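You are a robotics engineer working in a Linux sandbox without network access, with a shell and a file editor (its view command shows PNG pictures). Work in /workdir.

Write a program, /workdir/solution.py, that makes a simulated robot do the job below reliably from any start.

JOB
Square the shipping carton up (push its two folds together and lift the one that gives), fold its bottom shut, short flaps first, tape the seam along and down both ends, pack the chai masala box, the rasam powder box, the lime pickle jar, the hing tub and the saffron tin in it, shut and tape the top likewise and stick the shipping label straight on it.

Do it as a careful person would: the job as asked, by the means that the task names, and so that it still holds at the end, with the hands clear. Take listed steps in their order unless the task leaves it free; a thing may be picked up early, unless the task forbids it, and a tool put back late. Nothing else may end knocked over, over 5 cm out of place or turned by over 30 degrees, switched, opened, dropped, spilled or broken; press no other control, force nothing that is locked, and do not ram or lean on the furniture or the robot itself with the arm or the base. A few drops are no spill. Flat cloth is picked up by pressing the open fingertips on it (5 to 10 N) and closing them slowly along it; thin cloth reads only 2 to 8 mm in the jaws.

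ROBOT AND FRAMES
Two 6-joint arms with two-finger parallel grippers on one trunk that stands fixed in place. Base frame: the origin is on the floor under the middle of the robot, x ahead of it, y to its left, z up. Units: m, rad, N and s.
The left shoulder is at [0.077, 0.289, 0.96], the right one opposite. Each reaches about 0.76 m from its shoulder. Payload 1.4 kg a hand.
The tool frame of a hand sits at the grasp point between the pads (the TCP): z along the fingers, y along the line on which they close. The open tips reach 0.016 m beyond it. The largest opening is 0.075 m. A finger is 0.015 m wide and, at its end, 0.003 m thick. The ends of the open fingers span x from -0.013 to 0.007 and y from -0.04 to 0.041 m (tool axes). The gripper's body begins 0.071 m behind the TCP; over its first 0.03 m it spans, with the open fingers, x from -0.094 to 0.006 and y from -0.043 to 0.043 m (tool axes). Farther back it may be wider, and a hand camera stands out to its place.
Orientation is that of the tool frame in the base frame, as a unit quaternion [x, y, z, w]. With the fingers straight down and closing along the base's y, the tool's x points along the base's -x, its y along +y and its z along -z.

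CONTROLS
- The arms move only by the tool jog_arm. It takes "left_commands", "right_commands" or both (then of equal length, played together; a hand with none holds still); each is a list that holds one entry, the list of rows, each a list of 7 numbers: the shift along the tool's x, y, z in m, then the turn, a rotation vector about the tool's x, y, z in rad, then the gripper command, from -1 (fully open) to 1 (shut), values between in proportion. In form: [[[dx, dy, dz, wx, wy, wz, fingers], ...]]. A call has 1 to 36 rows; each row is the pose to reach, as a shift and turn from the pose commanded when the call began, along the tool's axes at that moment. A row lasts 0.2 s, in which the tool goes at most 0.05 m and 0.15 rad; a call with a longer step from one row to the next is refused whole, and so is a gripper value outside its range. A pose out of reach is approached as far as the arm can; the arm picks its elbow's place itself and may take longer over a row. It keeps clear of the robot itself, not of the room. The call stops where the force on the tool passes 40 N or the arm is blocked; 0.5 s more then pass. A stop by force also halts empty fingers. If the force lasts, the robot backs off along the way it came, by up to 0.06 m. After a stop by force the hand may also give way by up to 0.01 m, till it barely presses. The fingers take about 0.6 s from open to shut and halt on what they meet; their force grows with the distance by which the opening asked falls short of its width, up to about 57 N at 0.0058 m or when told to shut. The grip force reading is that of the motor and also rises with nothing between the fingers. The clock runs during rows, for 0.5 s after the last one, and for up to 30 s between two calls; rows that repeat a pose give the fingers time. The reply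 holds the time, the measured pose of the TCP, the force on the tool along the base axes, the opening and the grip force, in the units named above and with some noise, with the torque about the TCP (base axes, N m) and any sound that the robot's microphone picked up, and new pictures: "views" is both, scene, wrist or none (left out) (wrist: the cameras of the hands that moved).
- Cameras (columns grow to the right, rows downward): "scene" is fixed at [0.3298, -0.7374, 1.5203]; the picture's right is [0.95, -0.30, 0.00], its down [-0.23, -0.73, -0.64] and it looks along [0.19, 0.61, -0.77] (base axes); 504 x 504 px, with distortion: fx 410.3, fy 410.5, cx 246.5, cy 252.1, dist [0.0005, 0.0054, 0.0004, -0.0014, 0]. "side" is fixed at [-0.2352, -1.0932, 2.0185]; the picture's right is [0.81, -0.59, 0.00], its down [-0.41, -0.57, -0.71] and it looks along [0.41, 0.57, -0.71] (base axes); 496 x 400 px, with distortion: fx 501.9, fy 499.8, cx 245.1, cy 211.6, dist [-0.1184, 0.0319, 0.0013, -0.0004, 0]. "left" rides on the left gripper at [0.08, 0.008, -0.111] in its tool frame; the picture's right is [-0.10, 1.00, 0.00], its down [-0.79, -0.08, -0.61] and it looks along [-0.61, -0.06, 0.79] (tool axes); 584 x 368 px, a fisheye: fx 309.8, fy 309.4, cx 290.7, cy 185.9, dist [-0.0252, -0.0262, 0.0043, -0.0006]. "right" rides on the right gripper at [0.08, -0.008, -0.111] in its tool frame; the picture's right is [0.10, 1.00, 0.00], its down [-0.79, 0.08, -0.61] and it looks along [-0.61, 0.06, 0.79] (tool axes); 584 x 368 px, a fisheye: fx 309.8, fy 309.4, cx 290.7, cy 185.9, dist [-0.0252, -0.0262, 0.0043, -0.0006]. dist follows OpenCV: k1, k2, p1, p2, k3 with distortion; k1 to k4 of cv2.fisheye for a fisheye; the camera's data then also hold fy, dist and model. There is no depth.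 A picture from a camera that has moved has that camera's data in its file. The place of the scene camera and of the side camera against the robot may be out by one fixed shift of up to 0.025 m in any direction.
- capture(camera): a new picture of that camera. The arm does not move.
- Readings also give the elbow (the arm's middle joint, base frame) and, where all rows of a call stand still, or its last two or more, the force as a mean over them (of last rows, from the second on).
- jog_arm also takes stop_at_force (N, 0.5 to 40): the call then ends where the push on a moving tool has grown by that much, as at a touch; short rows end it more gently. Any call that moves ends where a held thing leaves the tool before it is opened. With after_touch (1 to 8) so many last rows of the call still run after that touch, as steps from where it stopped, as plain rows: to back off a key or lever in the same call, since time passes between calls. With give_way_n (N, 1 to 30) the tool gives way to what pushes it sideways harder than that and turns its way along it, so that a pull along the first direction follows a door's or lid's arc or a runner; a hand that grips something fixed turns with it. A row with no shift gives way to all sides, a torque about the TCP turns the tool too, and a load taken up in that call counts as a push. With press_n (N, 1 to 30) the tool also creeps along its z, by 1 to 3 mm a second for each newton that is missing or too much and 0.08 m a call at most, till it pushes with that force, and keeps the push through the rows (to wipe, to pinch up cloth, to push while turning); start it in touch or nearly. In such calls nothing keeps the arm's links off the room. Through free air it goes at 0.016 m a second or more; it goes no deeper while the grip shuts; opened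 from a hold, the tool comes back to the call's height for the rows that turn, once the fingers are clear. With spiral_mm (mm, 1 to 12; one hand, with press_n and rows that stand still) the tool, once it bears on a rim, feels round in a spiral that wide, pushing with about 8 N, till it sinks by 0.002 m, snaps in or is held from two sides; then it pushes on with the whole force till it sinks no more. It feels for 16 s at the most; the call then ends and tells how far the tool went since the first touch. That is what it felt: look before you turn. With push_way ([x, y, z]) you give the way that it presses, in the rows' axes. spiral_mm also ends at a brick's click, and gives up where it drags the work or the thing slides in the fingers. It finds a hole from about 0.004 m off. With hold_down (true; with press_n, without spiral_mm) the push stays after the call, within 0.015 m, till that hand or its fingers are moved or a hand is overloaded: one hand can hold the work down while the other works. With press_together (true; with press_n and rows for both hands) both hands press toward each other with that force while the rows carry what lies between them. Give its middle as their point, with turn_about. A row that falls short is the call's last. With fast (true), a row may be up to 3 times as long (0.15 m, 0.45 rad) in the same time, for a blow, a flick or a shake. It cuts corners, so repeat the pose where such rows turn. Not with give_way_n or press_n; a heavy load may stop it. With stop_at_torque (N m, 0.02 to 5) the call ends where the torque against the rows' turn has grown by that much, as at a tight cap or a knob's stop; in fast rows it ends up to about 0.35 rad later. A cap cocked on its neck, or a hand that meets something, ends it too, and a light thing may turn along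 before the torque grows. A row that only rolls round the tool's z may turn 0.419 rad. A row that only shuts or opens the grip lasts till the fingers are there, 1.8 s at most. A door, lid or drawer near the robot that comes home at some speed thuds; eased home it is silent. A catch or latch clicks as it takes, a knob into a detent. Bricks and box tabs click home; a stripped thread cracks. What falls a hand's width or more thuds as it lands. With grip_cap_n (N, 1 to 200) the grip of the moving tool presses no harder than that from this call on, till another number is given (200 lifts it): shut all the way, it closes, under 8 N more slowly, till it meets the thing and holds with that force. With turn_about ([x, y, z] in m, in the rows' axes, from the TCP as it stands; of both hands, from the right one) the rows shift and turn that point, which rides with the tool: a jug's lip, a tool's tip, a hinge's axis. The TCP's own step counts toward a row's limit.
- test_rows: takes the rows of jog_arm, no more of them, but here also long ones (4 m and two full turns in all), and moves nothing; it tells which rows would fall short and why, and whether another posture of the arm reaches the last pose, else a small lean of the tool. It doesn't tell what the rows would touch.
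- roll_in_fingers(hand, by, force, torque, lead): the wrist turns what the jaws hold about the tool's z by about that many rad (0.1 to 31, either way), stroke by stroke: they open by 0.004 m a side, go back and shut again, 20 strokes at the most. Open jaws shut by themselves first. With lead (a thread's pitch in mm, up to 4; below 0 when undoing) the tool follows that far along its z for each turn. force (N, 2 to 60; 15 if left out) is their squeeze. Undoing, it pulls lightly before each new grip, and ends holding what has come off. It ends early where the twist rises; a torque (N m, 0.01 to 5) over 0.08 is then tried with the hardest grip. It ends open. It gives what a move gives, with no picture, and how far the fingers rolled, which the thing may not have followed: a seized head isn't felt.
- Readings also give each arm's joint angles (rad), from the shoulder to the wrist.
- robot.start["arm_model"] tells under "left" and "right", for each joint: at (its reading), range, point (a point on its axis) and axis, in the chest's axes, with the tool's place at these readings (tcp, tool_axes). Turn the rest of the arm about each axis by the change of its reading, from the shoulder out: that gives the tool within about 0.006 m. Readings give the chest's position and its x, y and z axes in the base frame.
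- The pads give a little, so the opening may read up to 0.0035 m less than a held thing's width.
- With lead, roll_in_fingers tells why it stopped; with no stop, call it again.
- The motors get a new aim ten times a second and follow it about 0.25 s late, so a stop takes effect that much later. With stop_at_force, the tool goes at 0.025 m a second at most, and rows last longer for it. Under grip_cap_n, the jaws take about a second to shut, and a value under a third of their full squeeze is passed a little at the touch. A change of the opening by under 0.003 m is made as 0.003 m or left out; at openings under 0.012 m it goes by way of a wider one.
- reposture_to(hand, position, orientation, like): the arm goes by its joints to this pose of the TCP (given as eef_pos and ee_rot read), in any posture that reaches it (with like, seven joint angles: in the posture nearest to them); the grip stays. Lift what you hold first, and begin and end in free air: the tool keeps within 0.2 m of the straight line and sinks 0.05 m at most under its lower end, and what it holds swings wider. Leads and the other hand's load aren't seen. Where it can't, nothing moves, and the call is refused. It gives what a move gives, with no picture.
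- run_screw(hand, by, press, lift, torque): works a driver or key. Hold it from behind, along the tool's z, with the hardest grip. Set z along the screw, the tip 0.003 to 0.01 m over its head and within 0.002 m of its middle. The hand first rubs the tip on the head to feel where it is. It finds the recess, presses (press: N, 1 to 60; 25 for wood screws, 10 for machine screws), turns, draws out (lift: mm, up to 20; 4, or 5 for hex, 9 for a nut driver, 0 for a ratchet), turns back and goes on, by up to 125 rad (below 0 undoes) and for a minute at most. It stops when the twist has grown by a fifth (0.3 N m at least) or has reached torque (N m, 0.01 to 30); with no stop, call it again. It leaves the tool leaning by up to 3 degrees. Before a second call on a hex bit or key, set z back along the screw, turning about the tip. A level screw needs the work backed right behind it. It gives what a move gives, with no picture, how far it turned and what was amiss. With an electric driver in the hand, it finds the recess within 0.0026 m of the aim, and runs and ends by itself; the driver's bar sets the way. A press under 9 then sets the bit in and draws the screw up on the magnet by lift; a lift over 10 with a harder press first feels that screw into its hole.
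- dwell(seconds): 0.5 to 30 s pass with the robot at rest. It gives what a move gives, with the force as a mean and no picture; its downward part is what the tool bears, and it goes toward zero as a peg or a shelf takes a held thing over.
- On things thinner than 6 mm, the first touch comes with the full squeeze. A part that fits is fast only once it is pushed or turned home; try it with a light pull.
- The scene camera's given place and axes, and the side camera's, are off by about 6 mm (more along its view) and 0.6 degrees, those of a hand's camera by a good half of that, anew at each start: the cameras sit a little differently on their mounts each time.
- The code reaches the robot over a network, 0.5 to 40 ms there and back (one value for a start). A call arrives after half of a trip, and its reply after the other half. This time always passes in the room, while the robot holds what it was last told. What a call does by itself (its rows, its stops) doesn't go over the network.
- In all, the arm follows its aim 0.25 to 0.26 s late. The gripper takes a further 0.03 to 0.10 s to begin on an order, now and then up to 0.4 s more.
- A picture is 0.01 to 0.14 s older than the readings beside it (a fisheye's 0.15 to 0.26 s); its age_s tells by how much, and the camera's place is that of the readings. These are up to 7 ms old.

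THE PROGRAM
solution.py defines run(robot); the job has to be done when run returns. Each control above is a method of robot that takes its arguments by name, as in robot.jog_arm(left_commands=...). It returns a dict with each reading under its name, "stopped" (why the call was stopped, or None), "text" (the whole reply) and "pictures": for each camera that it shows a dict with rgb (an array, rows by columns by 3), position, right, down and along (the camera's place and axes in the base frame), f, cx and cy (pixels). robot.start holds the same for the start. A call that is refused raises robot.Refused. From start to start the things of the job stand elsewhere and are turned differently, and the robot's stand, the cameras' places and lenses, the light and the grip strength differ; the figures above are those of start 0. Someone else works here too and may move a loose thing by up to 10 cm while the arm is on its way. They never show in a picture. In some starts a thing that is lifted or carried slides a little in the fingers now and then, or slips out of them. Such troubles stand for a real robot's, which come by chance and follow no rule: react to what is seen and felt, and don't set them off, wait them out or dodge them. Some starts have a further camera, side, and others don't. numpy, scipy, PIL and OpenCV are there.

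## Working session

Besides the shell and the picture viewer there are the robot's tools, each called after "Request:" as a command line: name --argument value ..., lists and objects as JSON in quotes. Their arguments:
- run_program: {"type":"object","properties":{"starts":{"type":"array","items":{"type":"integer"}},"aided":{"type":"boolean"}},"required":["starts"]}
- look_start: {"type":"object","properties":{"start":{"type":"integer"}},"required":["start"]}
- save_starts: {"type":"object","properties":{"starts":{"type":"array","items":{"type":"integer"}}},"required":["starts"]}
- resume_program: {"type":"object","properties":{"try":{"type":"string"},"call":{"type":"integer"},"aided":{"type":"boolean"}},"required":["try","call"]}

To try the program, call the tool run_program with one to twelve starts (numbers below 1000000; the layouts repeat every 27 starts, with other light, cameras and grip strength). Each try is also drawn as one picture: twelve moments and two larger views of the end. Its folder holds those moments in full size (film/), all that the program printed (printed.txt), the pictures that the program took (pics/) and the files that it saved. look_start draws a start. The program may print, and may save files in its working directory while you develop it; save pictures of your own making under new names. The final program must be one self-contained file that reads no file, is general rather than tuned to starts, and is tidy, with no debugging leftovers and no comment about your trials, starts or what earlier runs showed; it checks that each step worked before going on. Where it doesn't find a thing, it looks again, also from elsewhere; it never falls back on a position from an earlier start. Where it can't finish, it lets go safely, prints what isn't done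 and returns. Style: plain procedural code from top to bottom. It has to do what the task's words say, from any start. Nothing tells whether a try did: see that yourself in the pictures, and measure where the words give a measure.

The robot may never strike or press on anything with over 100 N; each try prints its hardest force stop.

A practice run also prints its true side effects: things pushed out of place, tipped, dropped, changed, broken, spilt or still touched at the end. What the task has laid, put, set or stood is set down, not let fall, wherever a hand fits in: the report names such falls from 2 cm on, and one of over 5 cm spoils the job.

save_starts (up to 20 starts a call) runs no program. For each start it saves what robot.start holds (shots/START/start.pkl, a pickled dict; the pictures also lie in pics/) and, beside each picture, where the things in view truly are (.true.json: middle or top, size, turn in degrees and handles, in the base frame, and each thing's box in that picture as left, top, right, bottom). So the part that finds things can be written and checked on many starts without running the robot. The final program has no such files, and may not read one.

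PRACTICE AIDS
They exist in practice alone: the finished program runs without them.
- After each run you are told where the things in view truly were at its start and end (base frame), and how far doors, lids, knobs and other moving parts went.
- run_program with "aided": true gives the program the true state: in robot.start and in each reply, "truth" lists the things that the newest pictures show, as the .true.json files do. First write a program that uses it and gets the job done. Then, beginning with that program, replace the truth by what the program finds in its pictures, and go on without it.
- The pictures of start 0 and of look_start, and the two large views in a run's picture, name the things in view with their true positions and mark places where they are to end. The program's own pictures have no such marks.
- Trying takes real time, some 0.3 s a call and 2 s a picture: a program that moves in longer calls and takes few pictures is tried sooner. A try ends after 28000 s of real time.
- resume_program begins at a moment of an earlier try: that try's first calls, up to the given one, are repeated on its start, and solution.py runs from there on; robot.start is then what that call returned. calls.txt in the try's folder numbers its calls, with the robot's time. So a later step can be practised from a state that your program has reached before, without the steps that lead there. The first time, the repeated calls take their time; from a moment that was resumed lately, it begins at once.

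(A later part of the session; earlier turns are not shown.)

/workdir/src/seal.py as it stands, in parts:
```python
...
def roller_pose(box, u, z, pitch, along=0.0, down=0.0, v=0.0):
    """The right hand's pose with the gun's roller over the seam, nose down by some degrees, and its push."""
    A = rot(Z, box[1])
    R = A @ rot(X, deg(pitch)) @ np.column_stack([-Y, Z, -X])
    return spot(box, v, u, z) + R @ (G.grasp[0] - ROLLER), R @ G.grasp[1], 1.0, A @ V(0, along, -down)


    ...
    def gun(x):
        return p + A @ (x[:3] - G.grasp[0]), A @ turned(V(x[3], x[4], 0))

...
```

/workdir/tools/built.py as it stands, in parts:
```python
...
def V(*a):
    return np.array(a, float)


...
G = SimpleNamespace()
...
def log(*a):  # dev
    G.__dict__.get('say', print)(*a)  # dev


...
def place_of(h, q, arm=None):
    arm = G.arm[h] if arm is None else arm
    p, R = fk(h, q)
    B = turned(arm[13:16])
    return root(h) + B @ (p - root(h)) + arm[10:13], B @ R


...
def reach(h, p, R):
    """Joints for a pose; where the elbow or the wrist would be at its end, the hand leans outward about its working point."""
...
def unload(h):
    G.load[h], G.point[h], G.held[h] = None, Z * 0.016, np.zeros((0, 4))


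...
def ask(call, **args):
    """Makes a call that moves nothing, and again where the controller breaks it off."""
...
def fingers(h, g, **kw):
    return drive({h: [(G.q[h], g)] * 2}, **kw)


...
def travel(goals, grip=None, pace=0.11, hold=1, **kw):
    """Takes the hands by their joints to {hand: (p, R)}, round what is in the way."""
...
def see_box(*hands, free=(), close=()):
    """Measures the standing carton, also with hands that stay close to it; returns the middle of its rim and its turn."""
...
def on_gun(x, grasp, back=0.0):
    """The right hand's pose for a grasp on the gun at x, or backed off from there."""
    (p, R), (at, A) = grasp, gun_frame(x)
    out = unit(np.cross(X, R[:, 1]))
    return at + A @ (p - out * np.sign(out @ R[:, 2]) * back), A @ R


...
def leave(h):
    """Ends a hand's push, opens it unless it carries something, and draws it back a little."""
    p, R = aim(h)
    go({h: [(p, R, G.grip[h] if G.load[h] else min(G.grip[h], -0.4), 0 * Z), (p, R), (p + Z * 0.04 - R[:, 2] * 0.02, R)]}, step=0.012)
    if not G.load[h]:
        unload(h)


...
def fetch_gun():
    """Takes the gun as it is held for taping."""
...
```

```bash
cd /workdir; cat > exp/a.py <<'E'
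def drop(tag):
    fingers('right',-0.6); unload('right'); ask(G.robot.dwell,seconds=1.5); leave('right')
    log('   DROP',tag)
def exp():
    i=int(open('/tmp/cnt').read()); open('/tmp/cnt','w').write(str(i+1))
    box=(G.box.c,G.box.psi); flat=(G.box.c+V(.02,-.03,0),0.0)
    a=roller_pose(box,-.17,.06,70); r=on_gun(G.rack,G.grasp,.03)
    goals=[roller_pose(box,-0.02,0.04,68),a,roller_pose(box,.04,.025,57),place_of('right',(reach('right',*a[:2])+reach('right',*r))/2),roller_pose(flat,-.19,.05,85),roller_pose((box[0]-Z*.085,box[1]),-.17,-.035,85)]
    travel({'right':goals[i]},pace=0.08); drop(i)
    see_box('left'); fetch_gun(); G.spy.gun('fetched'); log('   DONE',G.r['right_width'])
E
echo 0 > /tmp/cnt; python3 tools/build.py "last=-1,exp=exp,src='105_start43',ck='x'" exp/a.py; cat src/seal.py; ls runs/105_start43/*.pkl
```

```text
from fold import *


# The tape sticks only near the seam; these shifts across it are tried in turn.
SEARCH = V(0, 0.011, -0.011, 0.022, -0.022)
# How far the roller goes down the end walls, and the places along the seam at which the tape is looked for.
LEG, TRACK = 0.04, np.r_[-0.158, -0.146, -0.134, np.linspace(-0.11, 0.11, 19), 0.134, 0.146, 0.158]


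def roller_pose(box, u, z, pitch, along=0.0, down=0.0, v=0.0):
    """The right hand's pose with the gun's roller over the seam, nose down by some degrees, and its push."""
    A = rot(Z, box[1])
    R = A @ rot(X, deg(pitch)) @ np.column_stack([-Y, Z, -X])
    return spot(box, v, u, z) + R @ (G.grasp[0] - ROLLER), R @ G.grasp[1], 1.0, A @ V(0, along, -down)


def roller_at(box):
    """Where the roller is by the arm's readings: across, along and above the carton."""
    return (fingertip('right') - box[0]) @ rot(Z, box[1])


def rips(ways, **kw):
    """Moves the hands slowly; returns whether tape was heard to come off the roll."""
    G.heard = ''
    go(ways, **{'step': 0.008, 'turn': 0.08, **kw})
    return 'rip' in G.heard


def tack():
    """Tapes the right half of the seam while the left hand holds the long flaps down."""
    box = (G.box.c, G.box.psi)
    for v in SEARCH:
        def at(u, z, *push):
            return roller_pose(box, u, z, 85, *push, v=v)
        travel({'right': at(-0.1, 0.05)}, pace=0.08)
        settle('right')
        G.spy.gun('tack')  # dev
        stuck = rips({'right': [at(-0.1, 0.016), at(-0.1, 0.014, 0, 5), at(-0.1, 0.014, 0, 10), at(-0.1, 0.014, 0, 10), at(-0.085, 0.014, 2, 10)]})
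        G.spy.gun('tack pressed')  # dev
        stuck = stuck and rips({'right': [at(-0.01, 0.014, 2, 10)]})
        u = -0.01 if stuck else -0.085
        go({'right': [at(u, 0.014, 0, 4), at(u, 0.02), at(u - 0.01, 0.06), at(-0.1, 0.09), at(-0.17, 0.06)]}, step=0.02)
        if stuck:
            go({'left': [hold_pose(box, 0.002, 5), hold_pose(box, 0.004), hold_pose(box, 0.06)]}, step=0.015)
            see_box('left', free=('far', 'near'))
            if min(G.box.flaps['far'], G.box.flaps['near']) < 70:
                raise Trouble('the tape did not hold the flaps')
            set_box(far=90, near=90)
            return True
    raise Trouble('the tape would not stick')


def end_pose(box, v=0.0, gap=0.0, push=0.0, up=0.0):
    """The left hand's shut fingertips on the left end wall."""
    A = rot(Z, box[1])
    return (*tip(spot(box, v, LONG / 2 + 0.005 + gap, up - 0.032), A @ lean(-90, 45, -90)), 1.0, -A @ Y * push)


def gun_clamp(box, off, gap=0.0, push=0.0, up=0.0):
    """The shut carton between the left fingertips and the gun's roller, which are off its middle so as to turn it."""
    return {'left': end_pose(box, off, gap, push, up), 'right': roller_pose(box, -0.134 - gap, up - 0.04, 85, push, v=-off)}


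def finger_clamp(box, off, gap=0.0, push=0.0, up=0.0):
    """The open carton between both hands' fingertips."""
    return {h: clamp_pose(h, spot(box, SIDE[h] * off, 0, up - 0.045), box[1], 85, gap, push) for h in HANDS}


def taping_turn(x):
    """The carton's turn at which the gun reaches both its ends, by how far out it stands."""
    return deg(46 + 200 * (x - 0.43))


def slide_box(clamp, turn=lambda x: 0.0):
    """Slides the carton to the work place and turns it."""
    for attempt in range(4):
        c, psi, goal = G.box.c, G.box.psi, turn(G.work[0])
        if np.abs(c[:2] - G.work).max() < 0.015 + 0.008 * attempt * (2 - G.box.legs) and abs(psi - turn(c[0])) < deg(4 + attempt):
            return
        off = -0.008 * np.sign(goal - psi) * (abs(goal - psi) > deg(8))

        def at(k, *a):
            return clamp((c + (V(*G.work, c[2]) - c) * k, psi + (goal - psi) * k), off, *a)
        travel(at(0, 0.03), grip=1.0, pace=0.08)
        together([at(0), at(0, 0, 2), at(0, 0, 3.5)], step=0.008)
        together([at(k, 0, 3.5) for k in (0.2, 0.4, 0.6, 0.8, 1, 1)], step=0.012, turn=0.07)
        make_good(at(1, 0, 3.5))
        together([at(1), at(1, 0.025), at(1, 0.03, 0, 0.05)], step=0.015)
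        set_box(c=G.work, psi=goal)
        see_box(*(h for h in HANDS if not G.load[h]))


def sight_gun(box):
    """Holds the gun over the carton and measures how it sits in the hand."""
    travel({'right': roller_pose(box, -0.02, 0.04, 68)}, pace=0.08)
    travel({'left': LOOKOUT['left']}, grip=1.0, hold=2)
    settle('right')
    cams = [dict(cam, arms=cam['arms'][:18]) for cam in map(snap, ('left', *G.watchers))]
    p, R = pose('right')
    A = R @ G.grasp[1].T

    def gun(x):
        return p + A @ (x[:3] - G.grasp[0]), A @ turned(V(x[3], x[4], 0))

    def shape(x):
        at, B = gun(x)
        return {kind: [at + lump @ B.T] for kind, lump in (('tape red / drab paper', ROLL), ('red / drab paper tape', HUB), ('red / drab paper', HANDLE))}
    x, pure, full = match(cams, shape, np.zeros(5), (0.005, 0.005, 0.005, 0.02, 0.04), 0.03)
    G.spy.gun('before sight')  # dev
    log('   sighted', (x[:3] * 1000).round(), np.degrees(x[3:]).round(1), pure, full)  # dev
    if pure > 0.85 and full > 0.3:
        at, B = gun(x - V(0.003, -0.002, 0, 0, 0))
        carry_gun((B.T @ (p - at), B.T @ R))
    G.spy.gun('sighted')  # dev
    go({'right': [roller_pose(box, -0.1, 0.06, 70), roller_pose(box, -0.17, 0.05, 76)]}, step=0.025)


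def brace_pose(box, gap=0.0, down=0.0, along=0.0):
    """The left hand astride the far edge, with one pad on the top."""
    R = rot(Z, box[1]) @ lean(-135, 42, -90)
    p = spot(box, 0.058, 0.02, 0.002 + gap) - R @ V(0, -0.0375, 0.016)
    return p, R, -1.0, lasting('left', p, R, rot(Z, box[1]) @ V(0, along, -down))


def roll_wall(box, s, start, end, pitch, guess):
    """Rolls over the left (1) or right (-1) end wall, farther to the side each time till the tape sticks. Returns where across it did, or None."""
    for side in guess + SEARCH:
        def at(u, z, push, trim=np.zeros(3)):
            return {'right': roller_pose(box, s * u, z + trim[2], pitch, -s * push, v=side + trim[0]), 'left': brace_pose(box, 0, 18, s * push * 0.35)}
        together([at(0.143, start, 0)], step=0.012)
        settle('right', tol=0.004)
        G.heard, trim = '', np.zeros(3)
        together([at(0.134, start, push) for push in (1, 3.5, 6)], step=0.006)
        for z in (start, end):
            together([at(0.134, z, 8, trim)] * 2, step=0.006)
            G.spy.gun('leg')  # dev
            off = V(side, 0, z) - roller_at(box) * (1, 0, 1)
            if np.abs(off).max() > 0.004:
                trim = np.clip(trim + off, -0.012, 0.012)
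                together([at(0.134, z, 8, trim)] * 2, step=0.004)
                G.spy.gun('leg trimmed')  # dev
        firm = s * roller_at(box)[1] > 0.105
        together([at(0.134, end, 4, trim), at(0.136, end, 0), at(0.144, end, 0)], step=0.008)
        if not firm:
            break
        if 'rip' in G.heard:
            return side
    return None


def roll_top(box, side):
    """Takes the tape over the right edge, along the seam and over the left edge.

    Returns how much higher than expected the roller ran, or None if the tape did not come off the roll all the way."""
    def at(*a, trim=0.0):
        return roller_pose(box, *a, v=side + trim)
    go({'right': [at(-0.142, 0.033, 76)]}, step=0.012)
    settle('right', tol=0.004)
    go({'right': [at(-0.106, 0.033, 75), at(-0.103, 0.014, 74), at(-0.103, 0.014, 74, 0, 5), at(-0.103, 0.014, 74, 0, 9)]}, step=0.008)
    trim, rise = -0.005, 0.0
    for u, pitch in ((-0.03, 68), (0.04, 57), (0.116, 42)):
        G.spy.gun('top')  # dev
        v, _, z = roller_at(box)
        trim, rise = np.clip(trim + 0.7 * (side - v), -0.012, 0.012), np.clip(z - 0.016, -0.004, 0.012)
        if z < 0.002 or not rips({'right': [at(u, 0.014 + rise, pitch, 1, 9, trim=trim)]}):
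            return None
    go({'right': [at(0.116, 0.014 + rise, 42, 0, 4, trim=trim), at(0.118, 0.022 + rise, 40), at(0.147, 0.022 + rise, 40)]}, step=0.008)
    return rise


def strip(shift):
    """One strip of tape up the right end, along the seam and down the left end, while the left hand holds the carton. Returns whether it is down.

    Pressed on the top, the gun yields away from the hand; the roller is aimed that much nearer, and by some shift."""
    box = (G.box.c, G.box.psi)

    def at(*a):
        return roller_pose(box, *a)
    sight_gun(box)
    travel({'left': brace_pose(box, 0.03)}, grip=-1.0)
    settle('left')
    G.point['left'] = V(0, -0.0375, 0.016)
    go({'left': [brace_pose(box, 0.002)] + [brace_pose(box, 0, down) for down in (6, 12, 18, 18)]}, step=0.01)
    travel({'right': at(-0.155, -LEG, 84)}, pace=0.08)
    side = roll_wall(box, -1, -LEG, -0.008, 84, 0.0)
    rise = None if side is None else roll_top(box, 1.3 * side + shift - (0.008 if G.box.legs else 0.003))
    laid = rise is not None and roll_wall(box, 1, rise - 0.008, rise - LEG, 40, 1.3 * side) is not None
    u = roller_at(box)[1]
    u, pitch = u + 0.012 * np.sign(u), np.interp(u, (-0.14, 0.14), (80, 48))
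    go({'right': [(*aim('right'), 1.0, 0 * Z), at(u, max(-0.03, roller_at(box)[2] + 0.01), pitch), at(u, 0.09, max(70, pitch))]}, step=0.015)
    go({'left': [brace_pose(box, 0, 12), brace_pose(box, 0, 6), brace_pose(box), brace_pose(box, 0.04)]}, step=0.02)
    unload('left')
    travel({'left': LOOKOUT['left']})
    go({'right': [at(min(u, 0), 0.07, 70), at(-0.17, 0.06, 70)]}, step=0.025)
    see_box('left')
    log('   laid', laid, ''.join(' +-'[k] for k in tape_seen(np.arange(-0.19, 0.191, 0.01))), ''.join(' +-'[k] for k in tape_seen(TRACK)))  # dev
    return laid and (tape_seen(TRACK) < 0).sum() < 2


def seal():
    """Tapes the seam that is on top; for that the carton is turned so that the gun reaches both ends."""
    def work():
        if tacked:
            leave('left')
            see_box('left')
        fetch_gun()
        if not tacked:
            tacked.append(tack())
        if not any(laid):
            slide_box(gun_clamp, taping_turn)
            laid.append(strip(shift))
        if any(laid) and G.box.legs:
            slide_box(gun_clamp)
        lay_gun(G.rack)
    tacked, laid = [], []
    for shift in (0.0, 0.006, -0.006, 0.0):
        with_gun(work)
        if any(laid):
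            return
    raise Trouble('the tape is not down all along')


def clamp_pose(h, p, psi, turn, gap=0.0, squeeze=0.0):
    """Shut fingertips on an end wall, on an axis through p that the carton can swing round; the hand is turned about that axis."""
    A, s = rot(Z, psi), SIDE[h]
    R = A @ rot(Y, deg(turn - (60 if h == 'left' else 75))) @ lean(-90 * s, *((55 - turn / 8, 0) if h == 'left' else (45, 180)))
    return (*tip(p + A @ Y * s * (0.128 + gap), R), 1.0, -s * squeeze * A @ Y)


def flip():
    """Turns the carton over: held near its open end, it swings round as it is lifted, and is set down on its taped bottom."""
    def at(p, psi, *a):
        return {h: clamp_pose(h, p, psi, *a) for h in HANDS}

    def over(dx, z, *a):
        return at(V(G.work[0] + dx, G.work[1], TABLE + z), 0.0, *a)
    box, G.work = see_box(*HANDS), G.packing
    for across, high in ((-0.026, 0.1), (-0.03, 0.097), (-0.022, 0.102)):
        p = V(*spot(box, across, 0, 0)[:2], TABLE + high)
        travel(at(p, box[1], 0, 0.026), grip=1.0)
        settle(*HANDS)
        together([at(p, box[1], 0, 0, squeeze) for squeeze in (0, 2, 5, 10, 10)], step=0.008)
        log('   clamp', *(((fingertip(h) - p) * 1000).round() for h in HANDS))  # dev
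        together([over(-0.024, 0.14, 0, 0, 10)] + [over(-0.02, 0.175, turn, 0, 10) for turn in (0, 0, 0, 0, 0, 0, 45, 45, 85, 85, 85)], step=0.008)
        together([over(-0.02, 0.14, 85, 0, 10), over(0.01, 0.12, 85, 0, 10), over(0.035, 0.087, 85, 0, 10)], step=0.008)
        together([over(0.035, 0.087, 85, 0, 5), over(0.035, 0.087, 85), over(0.035, 0.1, 85, 0.03)], step=0.008)
        set_box(c=G.work, psi=0.0, skew=0.0, legs=False, **dict.fromkeys(SIDES, 0))
        box = see_box(*HANDS, free=HANDS)
        log('   legs', tape_seen(V(-0.215, -0.205, -0.195, 0.195, 0.205, 0.215)))  # dev
        if G.box.sure > 0.9 and tape_seen(V(-0.215, -0.205, -0.195, 0.195, 0.205, 0.215)).sum() > 0:
            straighten()
            return slide_box(finger_clamp)
    raise Trouble('the carton did not come to stand on its bottom')


runs/105_start43/ck_x.pkl
runs/105_start43/d_box_175.pkl
runs/105_start43/d_box_183.pkl
runs/105_start43/d_box_191.pkl
```

Request:
resume_program --try "105_start43" --call 183 --aided true

```text
start 43: the program ran to its end; ended at 417 s after 49 calls; force stops 0; side effects: none; picture: runs/112_start43/film.png
truly, at the start (base frame, m): shipping carton middle [0.395, -0.131, 0.742], turned -94.0 degrees; chai masala box middle [0.545, 0.207, 0.777], turned -155.0 degrees; shipping carton inside top [0.351, -0.128, 0.828], turned -94.0 degrees; rasam powder box middle [0.287, 0.25, 0.777], turned 90.0 degrees; lime pickle jar middle [0.268, 0.074, 0.775], turned 79.0 degrees; hing tub middle [0.357, 0.19, 0.771], turned -21.0 degrees; saffron tin middle [0.411, 0.117, 0.758], turned -74.0 degrees; shipping label middle [0.553, 0.09, 0.815], turned -90.0 degrees; shipping carton left bottom flap middle [0.308, -0.09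, 0.749], turned to 0.0 degrees (shut 90.0, open 0.0); shipping carton front bottom flap middle [0.302, -0.125, 0.742], turned to 0.0 degrees (shut 90.0, open 0.0); shipping carton left wall middle [0.398, -0.096, 0.749], turned to 2.0 degrees (shut 90.0, open 0.0); shipping carton left top flap middle [0.487, -0.101, 0.749], turned to 0.0 degrees (shut 90.0, open 0.0); shipping carton back bottom flap middle [0.291, -0.294, 0.752], turned to 0.0 degrees (shut 90.0, open 0.0); shipping carton front top flap middle [0.489, -0.136, 0.742], turned to 0.0 degrees (shut 90.0, open 0.0); shipping carton back wall middle [0.385, -0.3, 0.752], turned to 178.0 degrees (shut 90.0, open 0.0); shipping carton right bottom flap middle [0.293, -0.33, 0.745], turned to -0.0 degrees (shut 90.0, open 0.0)
truly, at the end (base frame, m): shipping carton middle [0.385, -0.203, 0.876], turned -41.0 degrees; chai masala box middle [0.545, 0.207, 0.777], turned -155.0 degrees; shipping carton inside top [0.442, -0.137, 0.921], turned -41.0 degrees; rasam powder box middle [0.287, 0.25, 0.777], turned 90.0 degrees; lime pickle jar middle [0.268, 0.074, 0.775], turned 79.0 degrees; hing tub middle [0.357, 0.19, 0.771], turned -21.0 degrees; saffron tin middle [0.411, 0.117, 0.758], turned -74.0 degrees; shipping label middle [0.553, 0.09, 0.815], turned -90.0 degrees; shipping carton right bottom flap middle [0.503, -0.189, 0.923], turned to 90.0 degrees (shut 90.0, open 0.0); shipping carton right wall middle [0.535, -0.218, 0.876], turned to 88.7 degrees (shut 90.0, open 0.0); shipping carton front bottom flap middle [0.413, -0.17, 0.927], turned to 90.2 degrees (shut 90.0, open 0.0); shipping carton back bottom flap middle [0.473, -0.107, 0.927], turned to 90.2 degrees (shut 90.0, open 0.0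); red tape gun middle [0.392, -0.12, 0.978], turned 140.0 degrees; shipping carton left wall middle [0.351, -0.058, 0.876], turned to 88.7 degrees (shut 90.0, open 0.0); shipping carton left bottom flap middle [0.383, -0.087, 0.923], turned to 90.0 degrees (shut 90.0, open 0.0); shipping carton right top flap middle [0.535, -0.218, 0.787], turned to 0.1 degrees (shut 90.0, open 0.0)
truly, parts that move: shipping carton left bottom flap turns from 90 (shut) to 0 (open) degrees: 0 at the start, 0 to 90 on the way, 90 at the end; shipping carton front bottom flap turns from 90 (shut) to 0 (open) degrees: 0 at the start, 0 to 90.3 on the way, 90.2 at the end; shipping carton left wall turns from 90 (shut) to 0 (open) degrees: 2 at the start, 2 to 88.7 on the way, 88.7 at the end; shipping carton left top flap turns from 90 (shut) to 0 (open) degrees: 0 at the start, -0.2 to 0 on the way, -0.2 at the end; shipping carton back bottom flap turns from 90 (shut) to 0 (open) degrees: 0 at the start, 0 to 90.3 on the way, 90.2 at the end; shipping carton front top flap turns from 90 (shut) to 0 (open) degrees: 0 at the start, -5.8 to 0 on the way, -1.1 at the end; shipping carton back wall turns from 90 (shut) to 0 (open) degrees: 178 at the start, 91.3 to 178 on the way, 91.3 at the end; shipping carton right bottom flap turns from 90 (shut) to 0 (open) degrees: -0 at the start, -0 to 90 on the way, 90 at the end
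```

Request:
resume_program --try "105_start43" --call 183 --aided true

```text
start 43: the program ran to its end; ended at 454 s after 84 calls; force stops 0; side effects: none; picture: runs/113_start43/film.png
truly, at the start (base frame, m): shipping carton middle [0.395, -0.131, 0.742], turned -94.0 degrees; chai masala box middle [0.545, 0.207, 0.777], turned -155.0 degrees; shipping carton inside top [0.351, -0.128, 0.828], turned -94.0 degrees; rasam powder box middle [0.287, 0.25, 0.777], turned 90.0 degrees; lime pickle jar middle [0.268, 0.074, 0.775], turned 79.0 degrees; hing tub middle [0.357, 0.19, 0.771], turned -21.0 degrees; saffron tin middle [0.411, 0.117, 0.758], turned -74.0 degrees; shipping label middle [0.553, 0.09, 0.815], turned -90.0 degrees; shipping carton left bottom flap middle [0.308, -0.09, 0.749], turned to 0.0 degrees (shut 90.0, open 0.0); shipping carton front bottom flap middle [0.302, -0.125, 0.742], turned to 0.0 degrees (shut 90.0, open 0.0); shipping carton left wall middle [0.398, -0.096, 0.749], turned to 2.0 degrees (shut 90.0, open 0.0); shipping carton left top flap middle [0.487, -0.101, 0.749], turned to 0.0 degrees (shut 90.0, open 0.0); shipping carton back bottom flap middle [0.291, -0.294, 0.752], turned to 0.0 degrees (shut 90.0, open 0.0); shipping carton front top flap middle [0.489, -0.136, 0.742], turned to 0.0 degrees (shut 90.0, open 0.0); shipping carton back wall middle [0.385, -0.3, 0.752], turned to 178.0 degrees (shut 90.0, open 0.0); shipping carton right bottom flap middle [0.293, -0.33, 0.745], turned to -0.0 degrees (shut 90.0, open 0.0)
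truly, at the end (base frame, m): shipping carton middle [0.326, -0.157, 0.876], turned -48.0 degrees; chai masala box middle [0.545, 0.207, 0.777], turned -155.0 degrees; shipping carton inside top [0.39, -0.099, 0.921], turned -48.0 degrees; rasam powder box middle [0.287, 0.25, 0.777], turned 90.0 degrees; lime pickle jar middle [0.268, 0.074, 0.775], turned 79.0 degrees; hing tub middle [0.357, 0.19, 0.771], turned -21.0 degrees; saffron tin middle [0.411, 0.117, 0.758], turned -74.0 degrees; shipping label middle [0.553, 0.09, 0.815], turned -90.0 degrees; red tape gun middle [0.46, -0.575, 0.769], turned 18.0 degrees; shipping carton left bottom flap middle [0.338, -0.043, 0.923], turned to 89.9 degrees (shut 90.0, open 0.0); shipping carton left wall middle [0.309, -0.01, 0.876], turned to 88.7 degrees (shut 90.0, open 0.0); shipping carton back bottom flap middle [0.425, -0.072, 0.927], turned to 90.2 degrees (shut 90.0, open 0.0); shipping carton front bottom flap middle [0.358, -0.128, 0.927], turned to 90.2 degrees (shut 90.0, open 0.0); shipping carton left top flap middle [0.309, -0.01, 0.787], turned to -0.1 degrees (shut 90.0, open 0.0); shipping carton back wall middle [0.457, -0.043, 0.876], turned to 91.3 degrees (shut 90.0, open 0.0); shipping carton right bottom flap middle [0.445, -0.158, 0.923], turned to 89.9 degrees (shut 90.0, open 0.0)
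truly, parts that move: shipping carton left bottom flap turns from 90 (shut) to 0 (open) degrees: 0 at the start, 0 to 89.9 on the way, 89.9 at the end; shipping carton front bottom flap turns from 90 (shut) to 0 (open) degrees: 0 at the start, 0 to 90.2 on the way, 90.2 at the end; shipping carton left wall turns from 90 (shut) to 0 (open) degrees: 2 at the start, 2 to 88.7 on the way, 88.7 at the end; shipping carton left top flap turns from 90 (shut) to 0 (open) degrees: 0 at the start, -0.2 to 0 on the way, -0.1 at the end; shipping carton back bottom flap turns from 90 (shut) to 0 (open) degrees: 0 at the start, 0 to 90.2 on the way, 90.2 at the end; shipping carton front top flap turns from 90 (shut) to 0 (open) degrees: 0 at the start, -0.4 to 0 on the way, -0.4 at the end; shipping carton back wall turns from 90 (shut) to 0 (open) degrees: 178 at the start, 91.3 to 178 on the way, 91.3 at the end; shipping carton right bottom flap turns from 90 (shut) to 0 (open) degrees: -0 at the start, -0 to 89.9 on the way, 89.9 at the end
```

Request:
resume_program --try "105_start43" --call 183 --aided true

```text
start 43: the program ran to its end; ended at 447 s after 79 calls; force stops 0; side effects: none; picture: runs/114_start43/film.png
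truly, at the start (base frame, m): shipping carton middle [0.395, -0.131, 0.742], turned -94.0 degrees; chai masala box middle [0.545, 0.207, 0.777], turned -155.0 degrees; shipping carton inside top [0.351, -0.128, 0.828], turned -94.0 degrees; rasam powder box middle [0.287, 0.25, 0.777], turned 90.0 degrees; lime pickle jar middle [0.268, 0.074, 0.775], turned 79.0 degrees; hing tub middle [0.357, 0.19, 0.771], turned -21.0 degrees; saffron tin middle [0.411, 0.117, 0.758], turned -74.0 degrees; shipping label middle [0.553, 0.09, 0.815], turned -90.0 degrees; shipping carton left bottom flap middle [0.308, -0.09, 0.749], turned to 0.0 degrees (shut 90.0, open 0.0); shipping carton front bottom flap middle [0.302, -0.125, 0.742], turned to 0.0 degrees (shut 90.0, open 0.0); shipping carton left wall middle [0.398, -0.096, 0.749], turned to 2.0 degrees (shut 90.0, open 0.0); shipping carton left top flap middle [0.487, -0.101, 0.749], turned to 0.0 degrees (shut 90.0, open 0.0); shipping carton back bottom flap middle [0.291, -0.294, 0.752], turned to 0.0 degrees (shut 90.0, open 0.0); shipping carton front top flap middle [0.489, -0.136, 0.742], turned to 0.0 degrees (shut 90.0, open 0.0); shipping carton back wall middle [0.385, -0.3, 0.752], turned to 178.0 degrees (shut 90.0, open 0.0); shipping carton right bottom flap middle [0.293, -0.33, 0.745], turned to -0.0 degrees (shut 90.0, open 0.0)
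truly, at the end (base frame, m): shipping carton middle [0.38, -0.205, 0.876], turned -42.0 degrees; chai masala box middle [0.545, 0.207, 0.777], turned -155.0 degrees; shipping carton inside top [0.438, -0.141, 0.921], turned -42.0 degrees; rasam powder box middle [0.287, 0.25, 0.777], turned 90.0 degrees; lime pickle jar middle [0.268, 0.074, 0.775], turned 79.0 degrees; hing tub middle [0.357, 0.19, 0.771], turned -21.0 degrees; saffron tin middle [0.411, 0.117, 0.758], turned -74.0 degrees; shipping label middle [0.553, 0.09, 0.815], turned -90.0 degrees; red tape gun middle [0.465, -0.584, 0.769], turned 30.0 degrees; shipping carton left wall middle [0.35, -0.06, 0.876], turned to 88.7 degrees (shut 90.0, open 0.0); shipping carton left bottom flap middle [0.381, -0.09, 0.923], turned to 90.0 degrees (shut 90.0, open 0.0); shipping carton back bottom flap middle [0.471, -0.111, 0.927], turned to 90.3 degrees (shut 90.0, open 0.0); shipping carton left top flap middle [0.349, -0.06, 0.787], turned to -0.2 degrees (shut 90.0, open 0.0); shipping carton back wall middle [0.499, -0.079, 0.876], turned to 91.3 degrees (shut 90.0, open 0.0); shipping carton front bottom flap middle [0.409, -0.173, 0.927], turned to 90.3 degrees (shut 90.0, open 0.0); shipping carton right wall middle [0.53, -0.223, 0.876], turned to 88.7 degrees (shut 90.0, open 0.0)
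truly, parts that move: shipping carton left bottom flap turns from 90 (shut) to 0 (open) degrees: 0 at the start, 0 to 90 on the way, 90 at the end; shipping carton front bottom flap turns from 90 (shut) to 0 (open) degrees: 0 at the start, 0 to 90.3 on the way, 90.3 at the end; shipping carton left wall turns from 90 (shut) to 0 (open) degrees: 2 at the start, 2 to 88.7 on the way, 88.7 at the end; shipping carton left top flap turns from 90 (shut) to 0 (open) degrees: 0 at the start, -0.2 to 0 on the way, -0.2 at the end; shipping carton back bottom flap turns from 90 (shut) to 0 (open) degrees: 0 at the start, 0 to 90.3 on the way, 90.3 at the end; shipping carton front top flap turns from 90 (shut) to 0 (open) degrees: 0 at the start, -0.1 to 0 on the way, 0 at the end; shipping carton back wall turns from 90 (shut) to 0 (open) degrees: 178 at the start, 91.3 to 178 on the way, 91.3 at the end; shipping carton right bottom flap turns from 90 (shut) to 0 (open) degrees: -0 at the start, -0 to 90 on the way, 90 at the end
```

```bash
cd /workdir; for r in $(ls -d runs/11[2-4]_*); do echo "#### $r"; cut -c1-220 $r/log.txt; done
```

```text
#### runs/112_start43
[185 352s]    >> heard: rip
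[187 356s]    >> heard: snap, rip, snap
[187 356s]    DROP 0
[190 356s]    box [ 0.438 -0.137] 48 1.00/0.94 err [-2.  2.] 0 | 
[195 359s]    hunt 1134 33.0 [ 0.39 -0.13  2.44  0.22 -0.42 -2.09]
[195 359s]    hunt 1134 30.0 [ 0.38 -0.12  2.27  0.2  -0.21 -1.05]
[195 359s]    hunt 1134 27.9 [ 0.42 -0.18  1.22  0.22  1.05  0.52]
[195 359s]    hunt 1134 27.7 [ 0.38 -0.14 -3.14  0.24 -0.84 -2.09]
[195 359s]    hunt 1134 27.0 [ 0.41 -0.22 -2.62  0.26 -0.84  0.  ]
[195 359s]    found gun [ 0.386 -0.137 -3.842  0.238 -0.322  0.834] 0.9 0.84
[195 359s]    gun way 0.025 [ 0. -1. -0.] [ 0. -0.  1.]
[199 367s]    found gun [ 0.412 -0.178 -3.51   0.235 -0.608  0.398] 0.92 0.51
[199 367s]      err gun [ 22. -58.] 19 tilt 90
[199 367s]    gun way -0 [ 0.   -0.97  0.26] [0.42 0.23 0.88]
[205 372s]    found gun [ 0.399 -0.181 -3.343  0.231 -0.459  0.26 ] 0.89 0.49
[205 372s]      err gun [ 10. -61.] 28 tilt 90
[205 372s]    !! eased right 20 [ 0.438 -0.22   0.976]
[206 374s]    >> right hand out of reach, approached as far as the arm can: row 3 (row 3: joint 4, 5 at its end (1 is at the shoulder); short by 0.
[208 376s]    gripped gun 0 44.6
[209 378s]    !! eased right 20 [ 0.437 -0.235  0.97 ]
[210 379s]    >> right hand out of reach, approached as far as the arm can: row 3 (row 3: joint 4 at its end (1 is at the shoulder); short by 0.023
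[216 385s]    hunt 1174 33.5 [ 0.4  -0.12  2.62  0.2  -0.42 -2.09]
[216 385s]    hunt 1174 30.1 [ 0.4  -0.12  2.44  0.2  -0.42 -1.05]
[216 385s]    hunt 1174 28.7 [ 0.42 -0.18  1.22  0.22  1.05  0.52]
[216 385s]    hunt 1174 27.3 [ 0.39 -0.13  2.09  0.24  0.21 -2.09]
[216 385s]    hunt 1174 27.3 [ 0.4  -0.11  2.27  0.2  -0.21  0.  ]
[216 385s]    found gun [ 0.393 -0.119  2.461  0.206 -0.367 -1.599] 0.88 0.83
[224 400s]    hunt 273 19.6 [ 0.43 -0.17  0.35  0.22  1.05 -0.52]
[224 400s]    hunt 273 18.3 [ 0.41 -0.22 -3.14  0.25 -0.63  0.52]
[224 400s]    hunt 273 18.2 [ 0.42 -0.2  -2.09  0.26 -0.84  0.  ]
[224 400s]    hunt 273 17.3 [ 0.38 -0.22 -2.27  0.3  -0.84 -1.05]
[224 400s]    hunt 273 17.2 [ 0.44 -0.17  2.44  0.23 -0.84 -0.52]
[224 400s]    found gun [ 0.426 -0.177  2.586  0.216 -0.558 -0.015] 0.8 0.61
[232 417s]    hunt 422 19.7 [ 0.42 -0.24 -2.62  0.27 -0.84  0.  ]
[232 417s]    hunt 422 19.5 [ 0.44 -0.21  0.7   0.22  1.05  0.  ]
[232 417s]    hunt 422 18.5 [ 0.46 -0.18  0.7   0.21  1.05  1.57]
[232 417s]    hunt 422 17.4 [ 0.41 -0.23 -2.27  0.28 -1.05 -1.57]
[232 417s]    hunt 422 17.0 [ 0.45 -0.2   0.52  0.22  0.84 -1.05]
[232 417s]    found gun [ 0.428 -0.19  -3.021  0.224 -0.83  -0.036] 0.98 0.52
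[232 417s]    gun way -0.06 [-0.26 -0.68 -0.68] [ 0.   -0.71  0.71]
[232 417s] TROUBLE the tape gun lies out of reach
#### runs/113_start43
[185 349s]    >> heard: thud
[187 353s]    DROP 1
[190 353s]    box [ 0.394 -0.096] 44 1.00/0.97 err [1. 2.] 2 | 
[195 357s]    hunt 1431 37.6 [ 0.7  -0.31  1.57  0.    0.    0.  ]
[195 357s]    hunt 1431 32.8 [ 0.7  -0.32  1.92  0.01  0.    1.05]
[195 357s]    hunt 1431 31.3 [ 0.71 -0.31  1.92  0.01 -0.42 -2.09]
[195 357s]    hunt 1431 30.5 [ 0.69 -0.31  1.75  0.01 -0.21 -1.05]
[195 357s]    hunt 1431 29.7 [ 0.71 -0.31  1.92  0.01  0.    2.09]
[195 357s]    found gun [ 0.707 -0.311  1.694 -0.008 -0.032  0.006] 0.92 0.84
[195 357s]    found gun [ 0.702 -0.314  1.672] 0.9 0.82
[195 357s]    gun way 0.004 [ 0.5  -0.75 -0.43] [ 0.    0.5  -0.87]
[201 367s]    found gun [ 0.699 -0.325  1.585] 0.95 0.76
[201 367s]      err gun [ -6. -11.] -5 tilt 0
[205 373s]    gripped gun 0.0401 58.3
[206 375s]    lifted gun 0.0399
[206 375s]    to [ 0.45 -0.56 -0.87  0.    0.    0.  ] -0.003
[214 391s]      err gun [18. 48.] 24 tilt 0
[214 391s]    gun way 0.025 [ 0.42  0.   -0.91] [0. 1. 0.]
[219 395s]    found gun [ 0.431 -0.604 -1.282] 0.99 0.81
[219 395s]      err gun [-0.  3.] 1 tilt 0
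[219 395s]    gun way 0.025 [ 0.42  0.   -0.91] [0. 1. 0.]
[223 397s]    found gun [ 0.431 -0.604 -1.301] 0.99 0.83
[223 397s]      err gun [-1.  3.] -1 tilt 0
[227 402s]    gripped gun 0.0218 57.8
[228 404s]    lifted gun 0.0218
[228 404s]    to [ 0.45 -0.56  0.52  0.02  0.   -0.52] 0.006
[235 416s]      err gun [-7. 20.] -1 tilt 0
[235 416s]    gun way 0.025 [ 0.42  0.   -0.91] [0. 1. 0.]
[239 418s]    found gun [ 0.451 -0.574  0.533] 0.98 0.87
[239 418s]      err gun [-5.  5.] -1 tilt 0
[243 424s]    gripped gun 0.0218 57.9
[244 425s]    lifted gun 0.0218
[244 425s]    to [ 0.45 -0.56  0.52  0.02  0.   -0.52] 0.006
[251 435s]      err gun [-7.  4.] 6 tilt 0
[251 435s]    gun way 0.025 [ 0.42  0.   -0.91] [0. 1. 0.]
[256 438s]    found gun [ 0.454 -0.562  0.419] 0.99 0.87
[256 438s]      err gun [-3.  2.] 0 tilt 0
[260 443s]    gripped gun 0.0218 58.1
[261 444s]    lifted gun 0.0218
[261 444s]    to [ 0.45 -0.56  0.52  0.02  0.   -0.52] 0.006
[267 454s]      err gun [-12.  14.] 12 tilt 0
[267 454s] TROUBLE the tape gun cannot be brought to its place
#### runs/114_start43
[185 353s]    >> heard: rip
[187 357s]    >> heard: rip
[187 357s]    DROP 2
[190 357s]    box [ 0.44  -0.137] 48 1.00/0.95 err [-0.  1.] 0 | 
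[191 361s]    >> heard: rip, snap
[195 361s]    hunt 1206 36.7 [ 0.48 -0.2   0.35  0.2   0.21  1.57]
[195 361s]    hunt 1206 32.6 [ 0.48 -0.19  0.17  0.19 -0.42  2.09]
[195 361s]    hunt 1206 29.2 [ 0.49 -0.19  0.17  0.17  0.21  0.52]
[195 361s]    hunt 1206 29.2 [ 0.48 -0.19  0.35  0.17 -0.21 -2.09]
[195 361s]    hunt 1206 28.5 [ 0.38 -0.23  1.22  0.21  1.05  2.09]
[195 361s]    found gun [ 0.476 -0.196  0.182  0.198 -0.068  1.55 ] 0.95 0.85
[195 361s]    gun way 0.012 [ 0.87 -0.5  -0.  ] [ 0.  0. -1.]
[199 367s]    found gun [ 0.472 -0.199  0.144  0.204 -0.124  1.602] 0.98 0.85
[199 367s]      err gun [-7. -2.] -2 tilt 90
[202 372s]    gripped gun 0.0338 57.5
[203 373s]    lifted gun 0.0338
[203 373s]    to [ 0.45 -0.56 -0.87  0.02  0.    0.52] -0.004
[210 384s]      err gun [-1.  9.] -12 tilt 0
[210 384s]    gun way 0.025 [ 0.42  0.   -0.91] [0. 1. 0.]
[214 388s]    found gun [ 0.452 -0.566 -0.678] 0.98 0.82
[214 388s]      err gun [2. 3.] -1 tilt 0
[218 394s]    gripped gun 0.0218 58.1
[219 395s]    lifted gun 0.0218
[219 395s]    to [ 0.45 -0.56  0.52  0.02  0.   -0.52] 0.006
[226 407s]      err gun [-9. 28.] 2 tilt 0
[226 407s]    gun way 0.025 [ 0.42  0.   -0.91] [0. 1. 0.]
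[230 409s]    found gun [ 0.453 -0.581  0.483] 0.98 0.87
[230 409s]      err gun [-6.  6.] 0 tilt 0
[234 414s]    gripped gun 0.0218 58.2
[235 416s]    lifted gun 0.0218
[235 416s]    to [ 0.45 -0.56  0.52  0.02  0.   -0.52] 0.006
[242 426s]      err gun [-11.  16.] 16 tilt 0
[242 426s]    gun way 0.025 [ 0.42  0.   -0.91] [0. 1. 0.]
[247 430s]    found gun [ 0.458 -0.575  0.233] 0.98 0.88
[247 430s]      err gun [-3.  0.] -1 tilt 0
[247 430s]    gun way 0.025 [ 0.42  0.   -0.91] [0. 1. 0.]
[251 432s]    found gun [ 0.46  -0.575  0.22 ] 0.98 0.86
[251 432s]      err gun [-1.  1.] -1 tilt 0
[255 437s]    gripped gun 0.0218 58.1
[256 438s]    lifted gun 0.0218
[256 438s]    to [ 0.45 -0.56  0.52  0.02  0.   -0.52] 0.006
[262 447s]      err gun [-17.  23.] 0 tilt 0
[262 447s] TROUBLE the tape gun cannot be brought to its place
```

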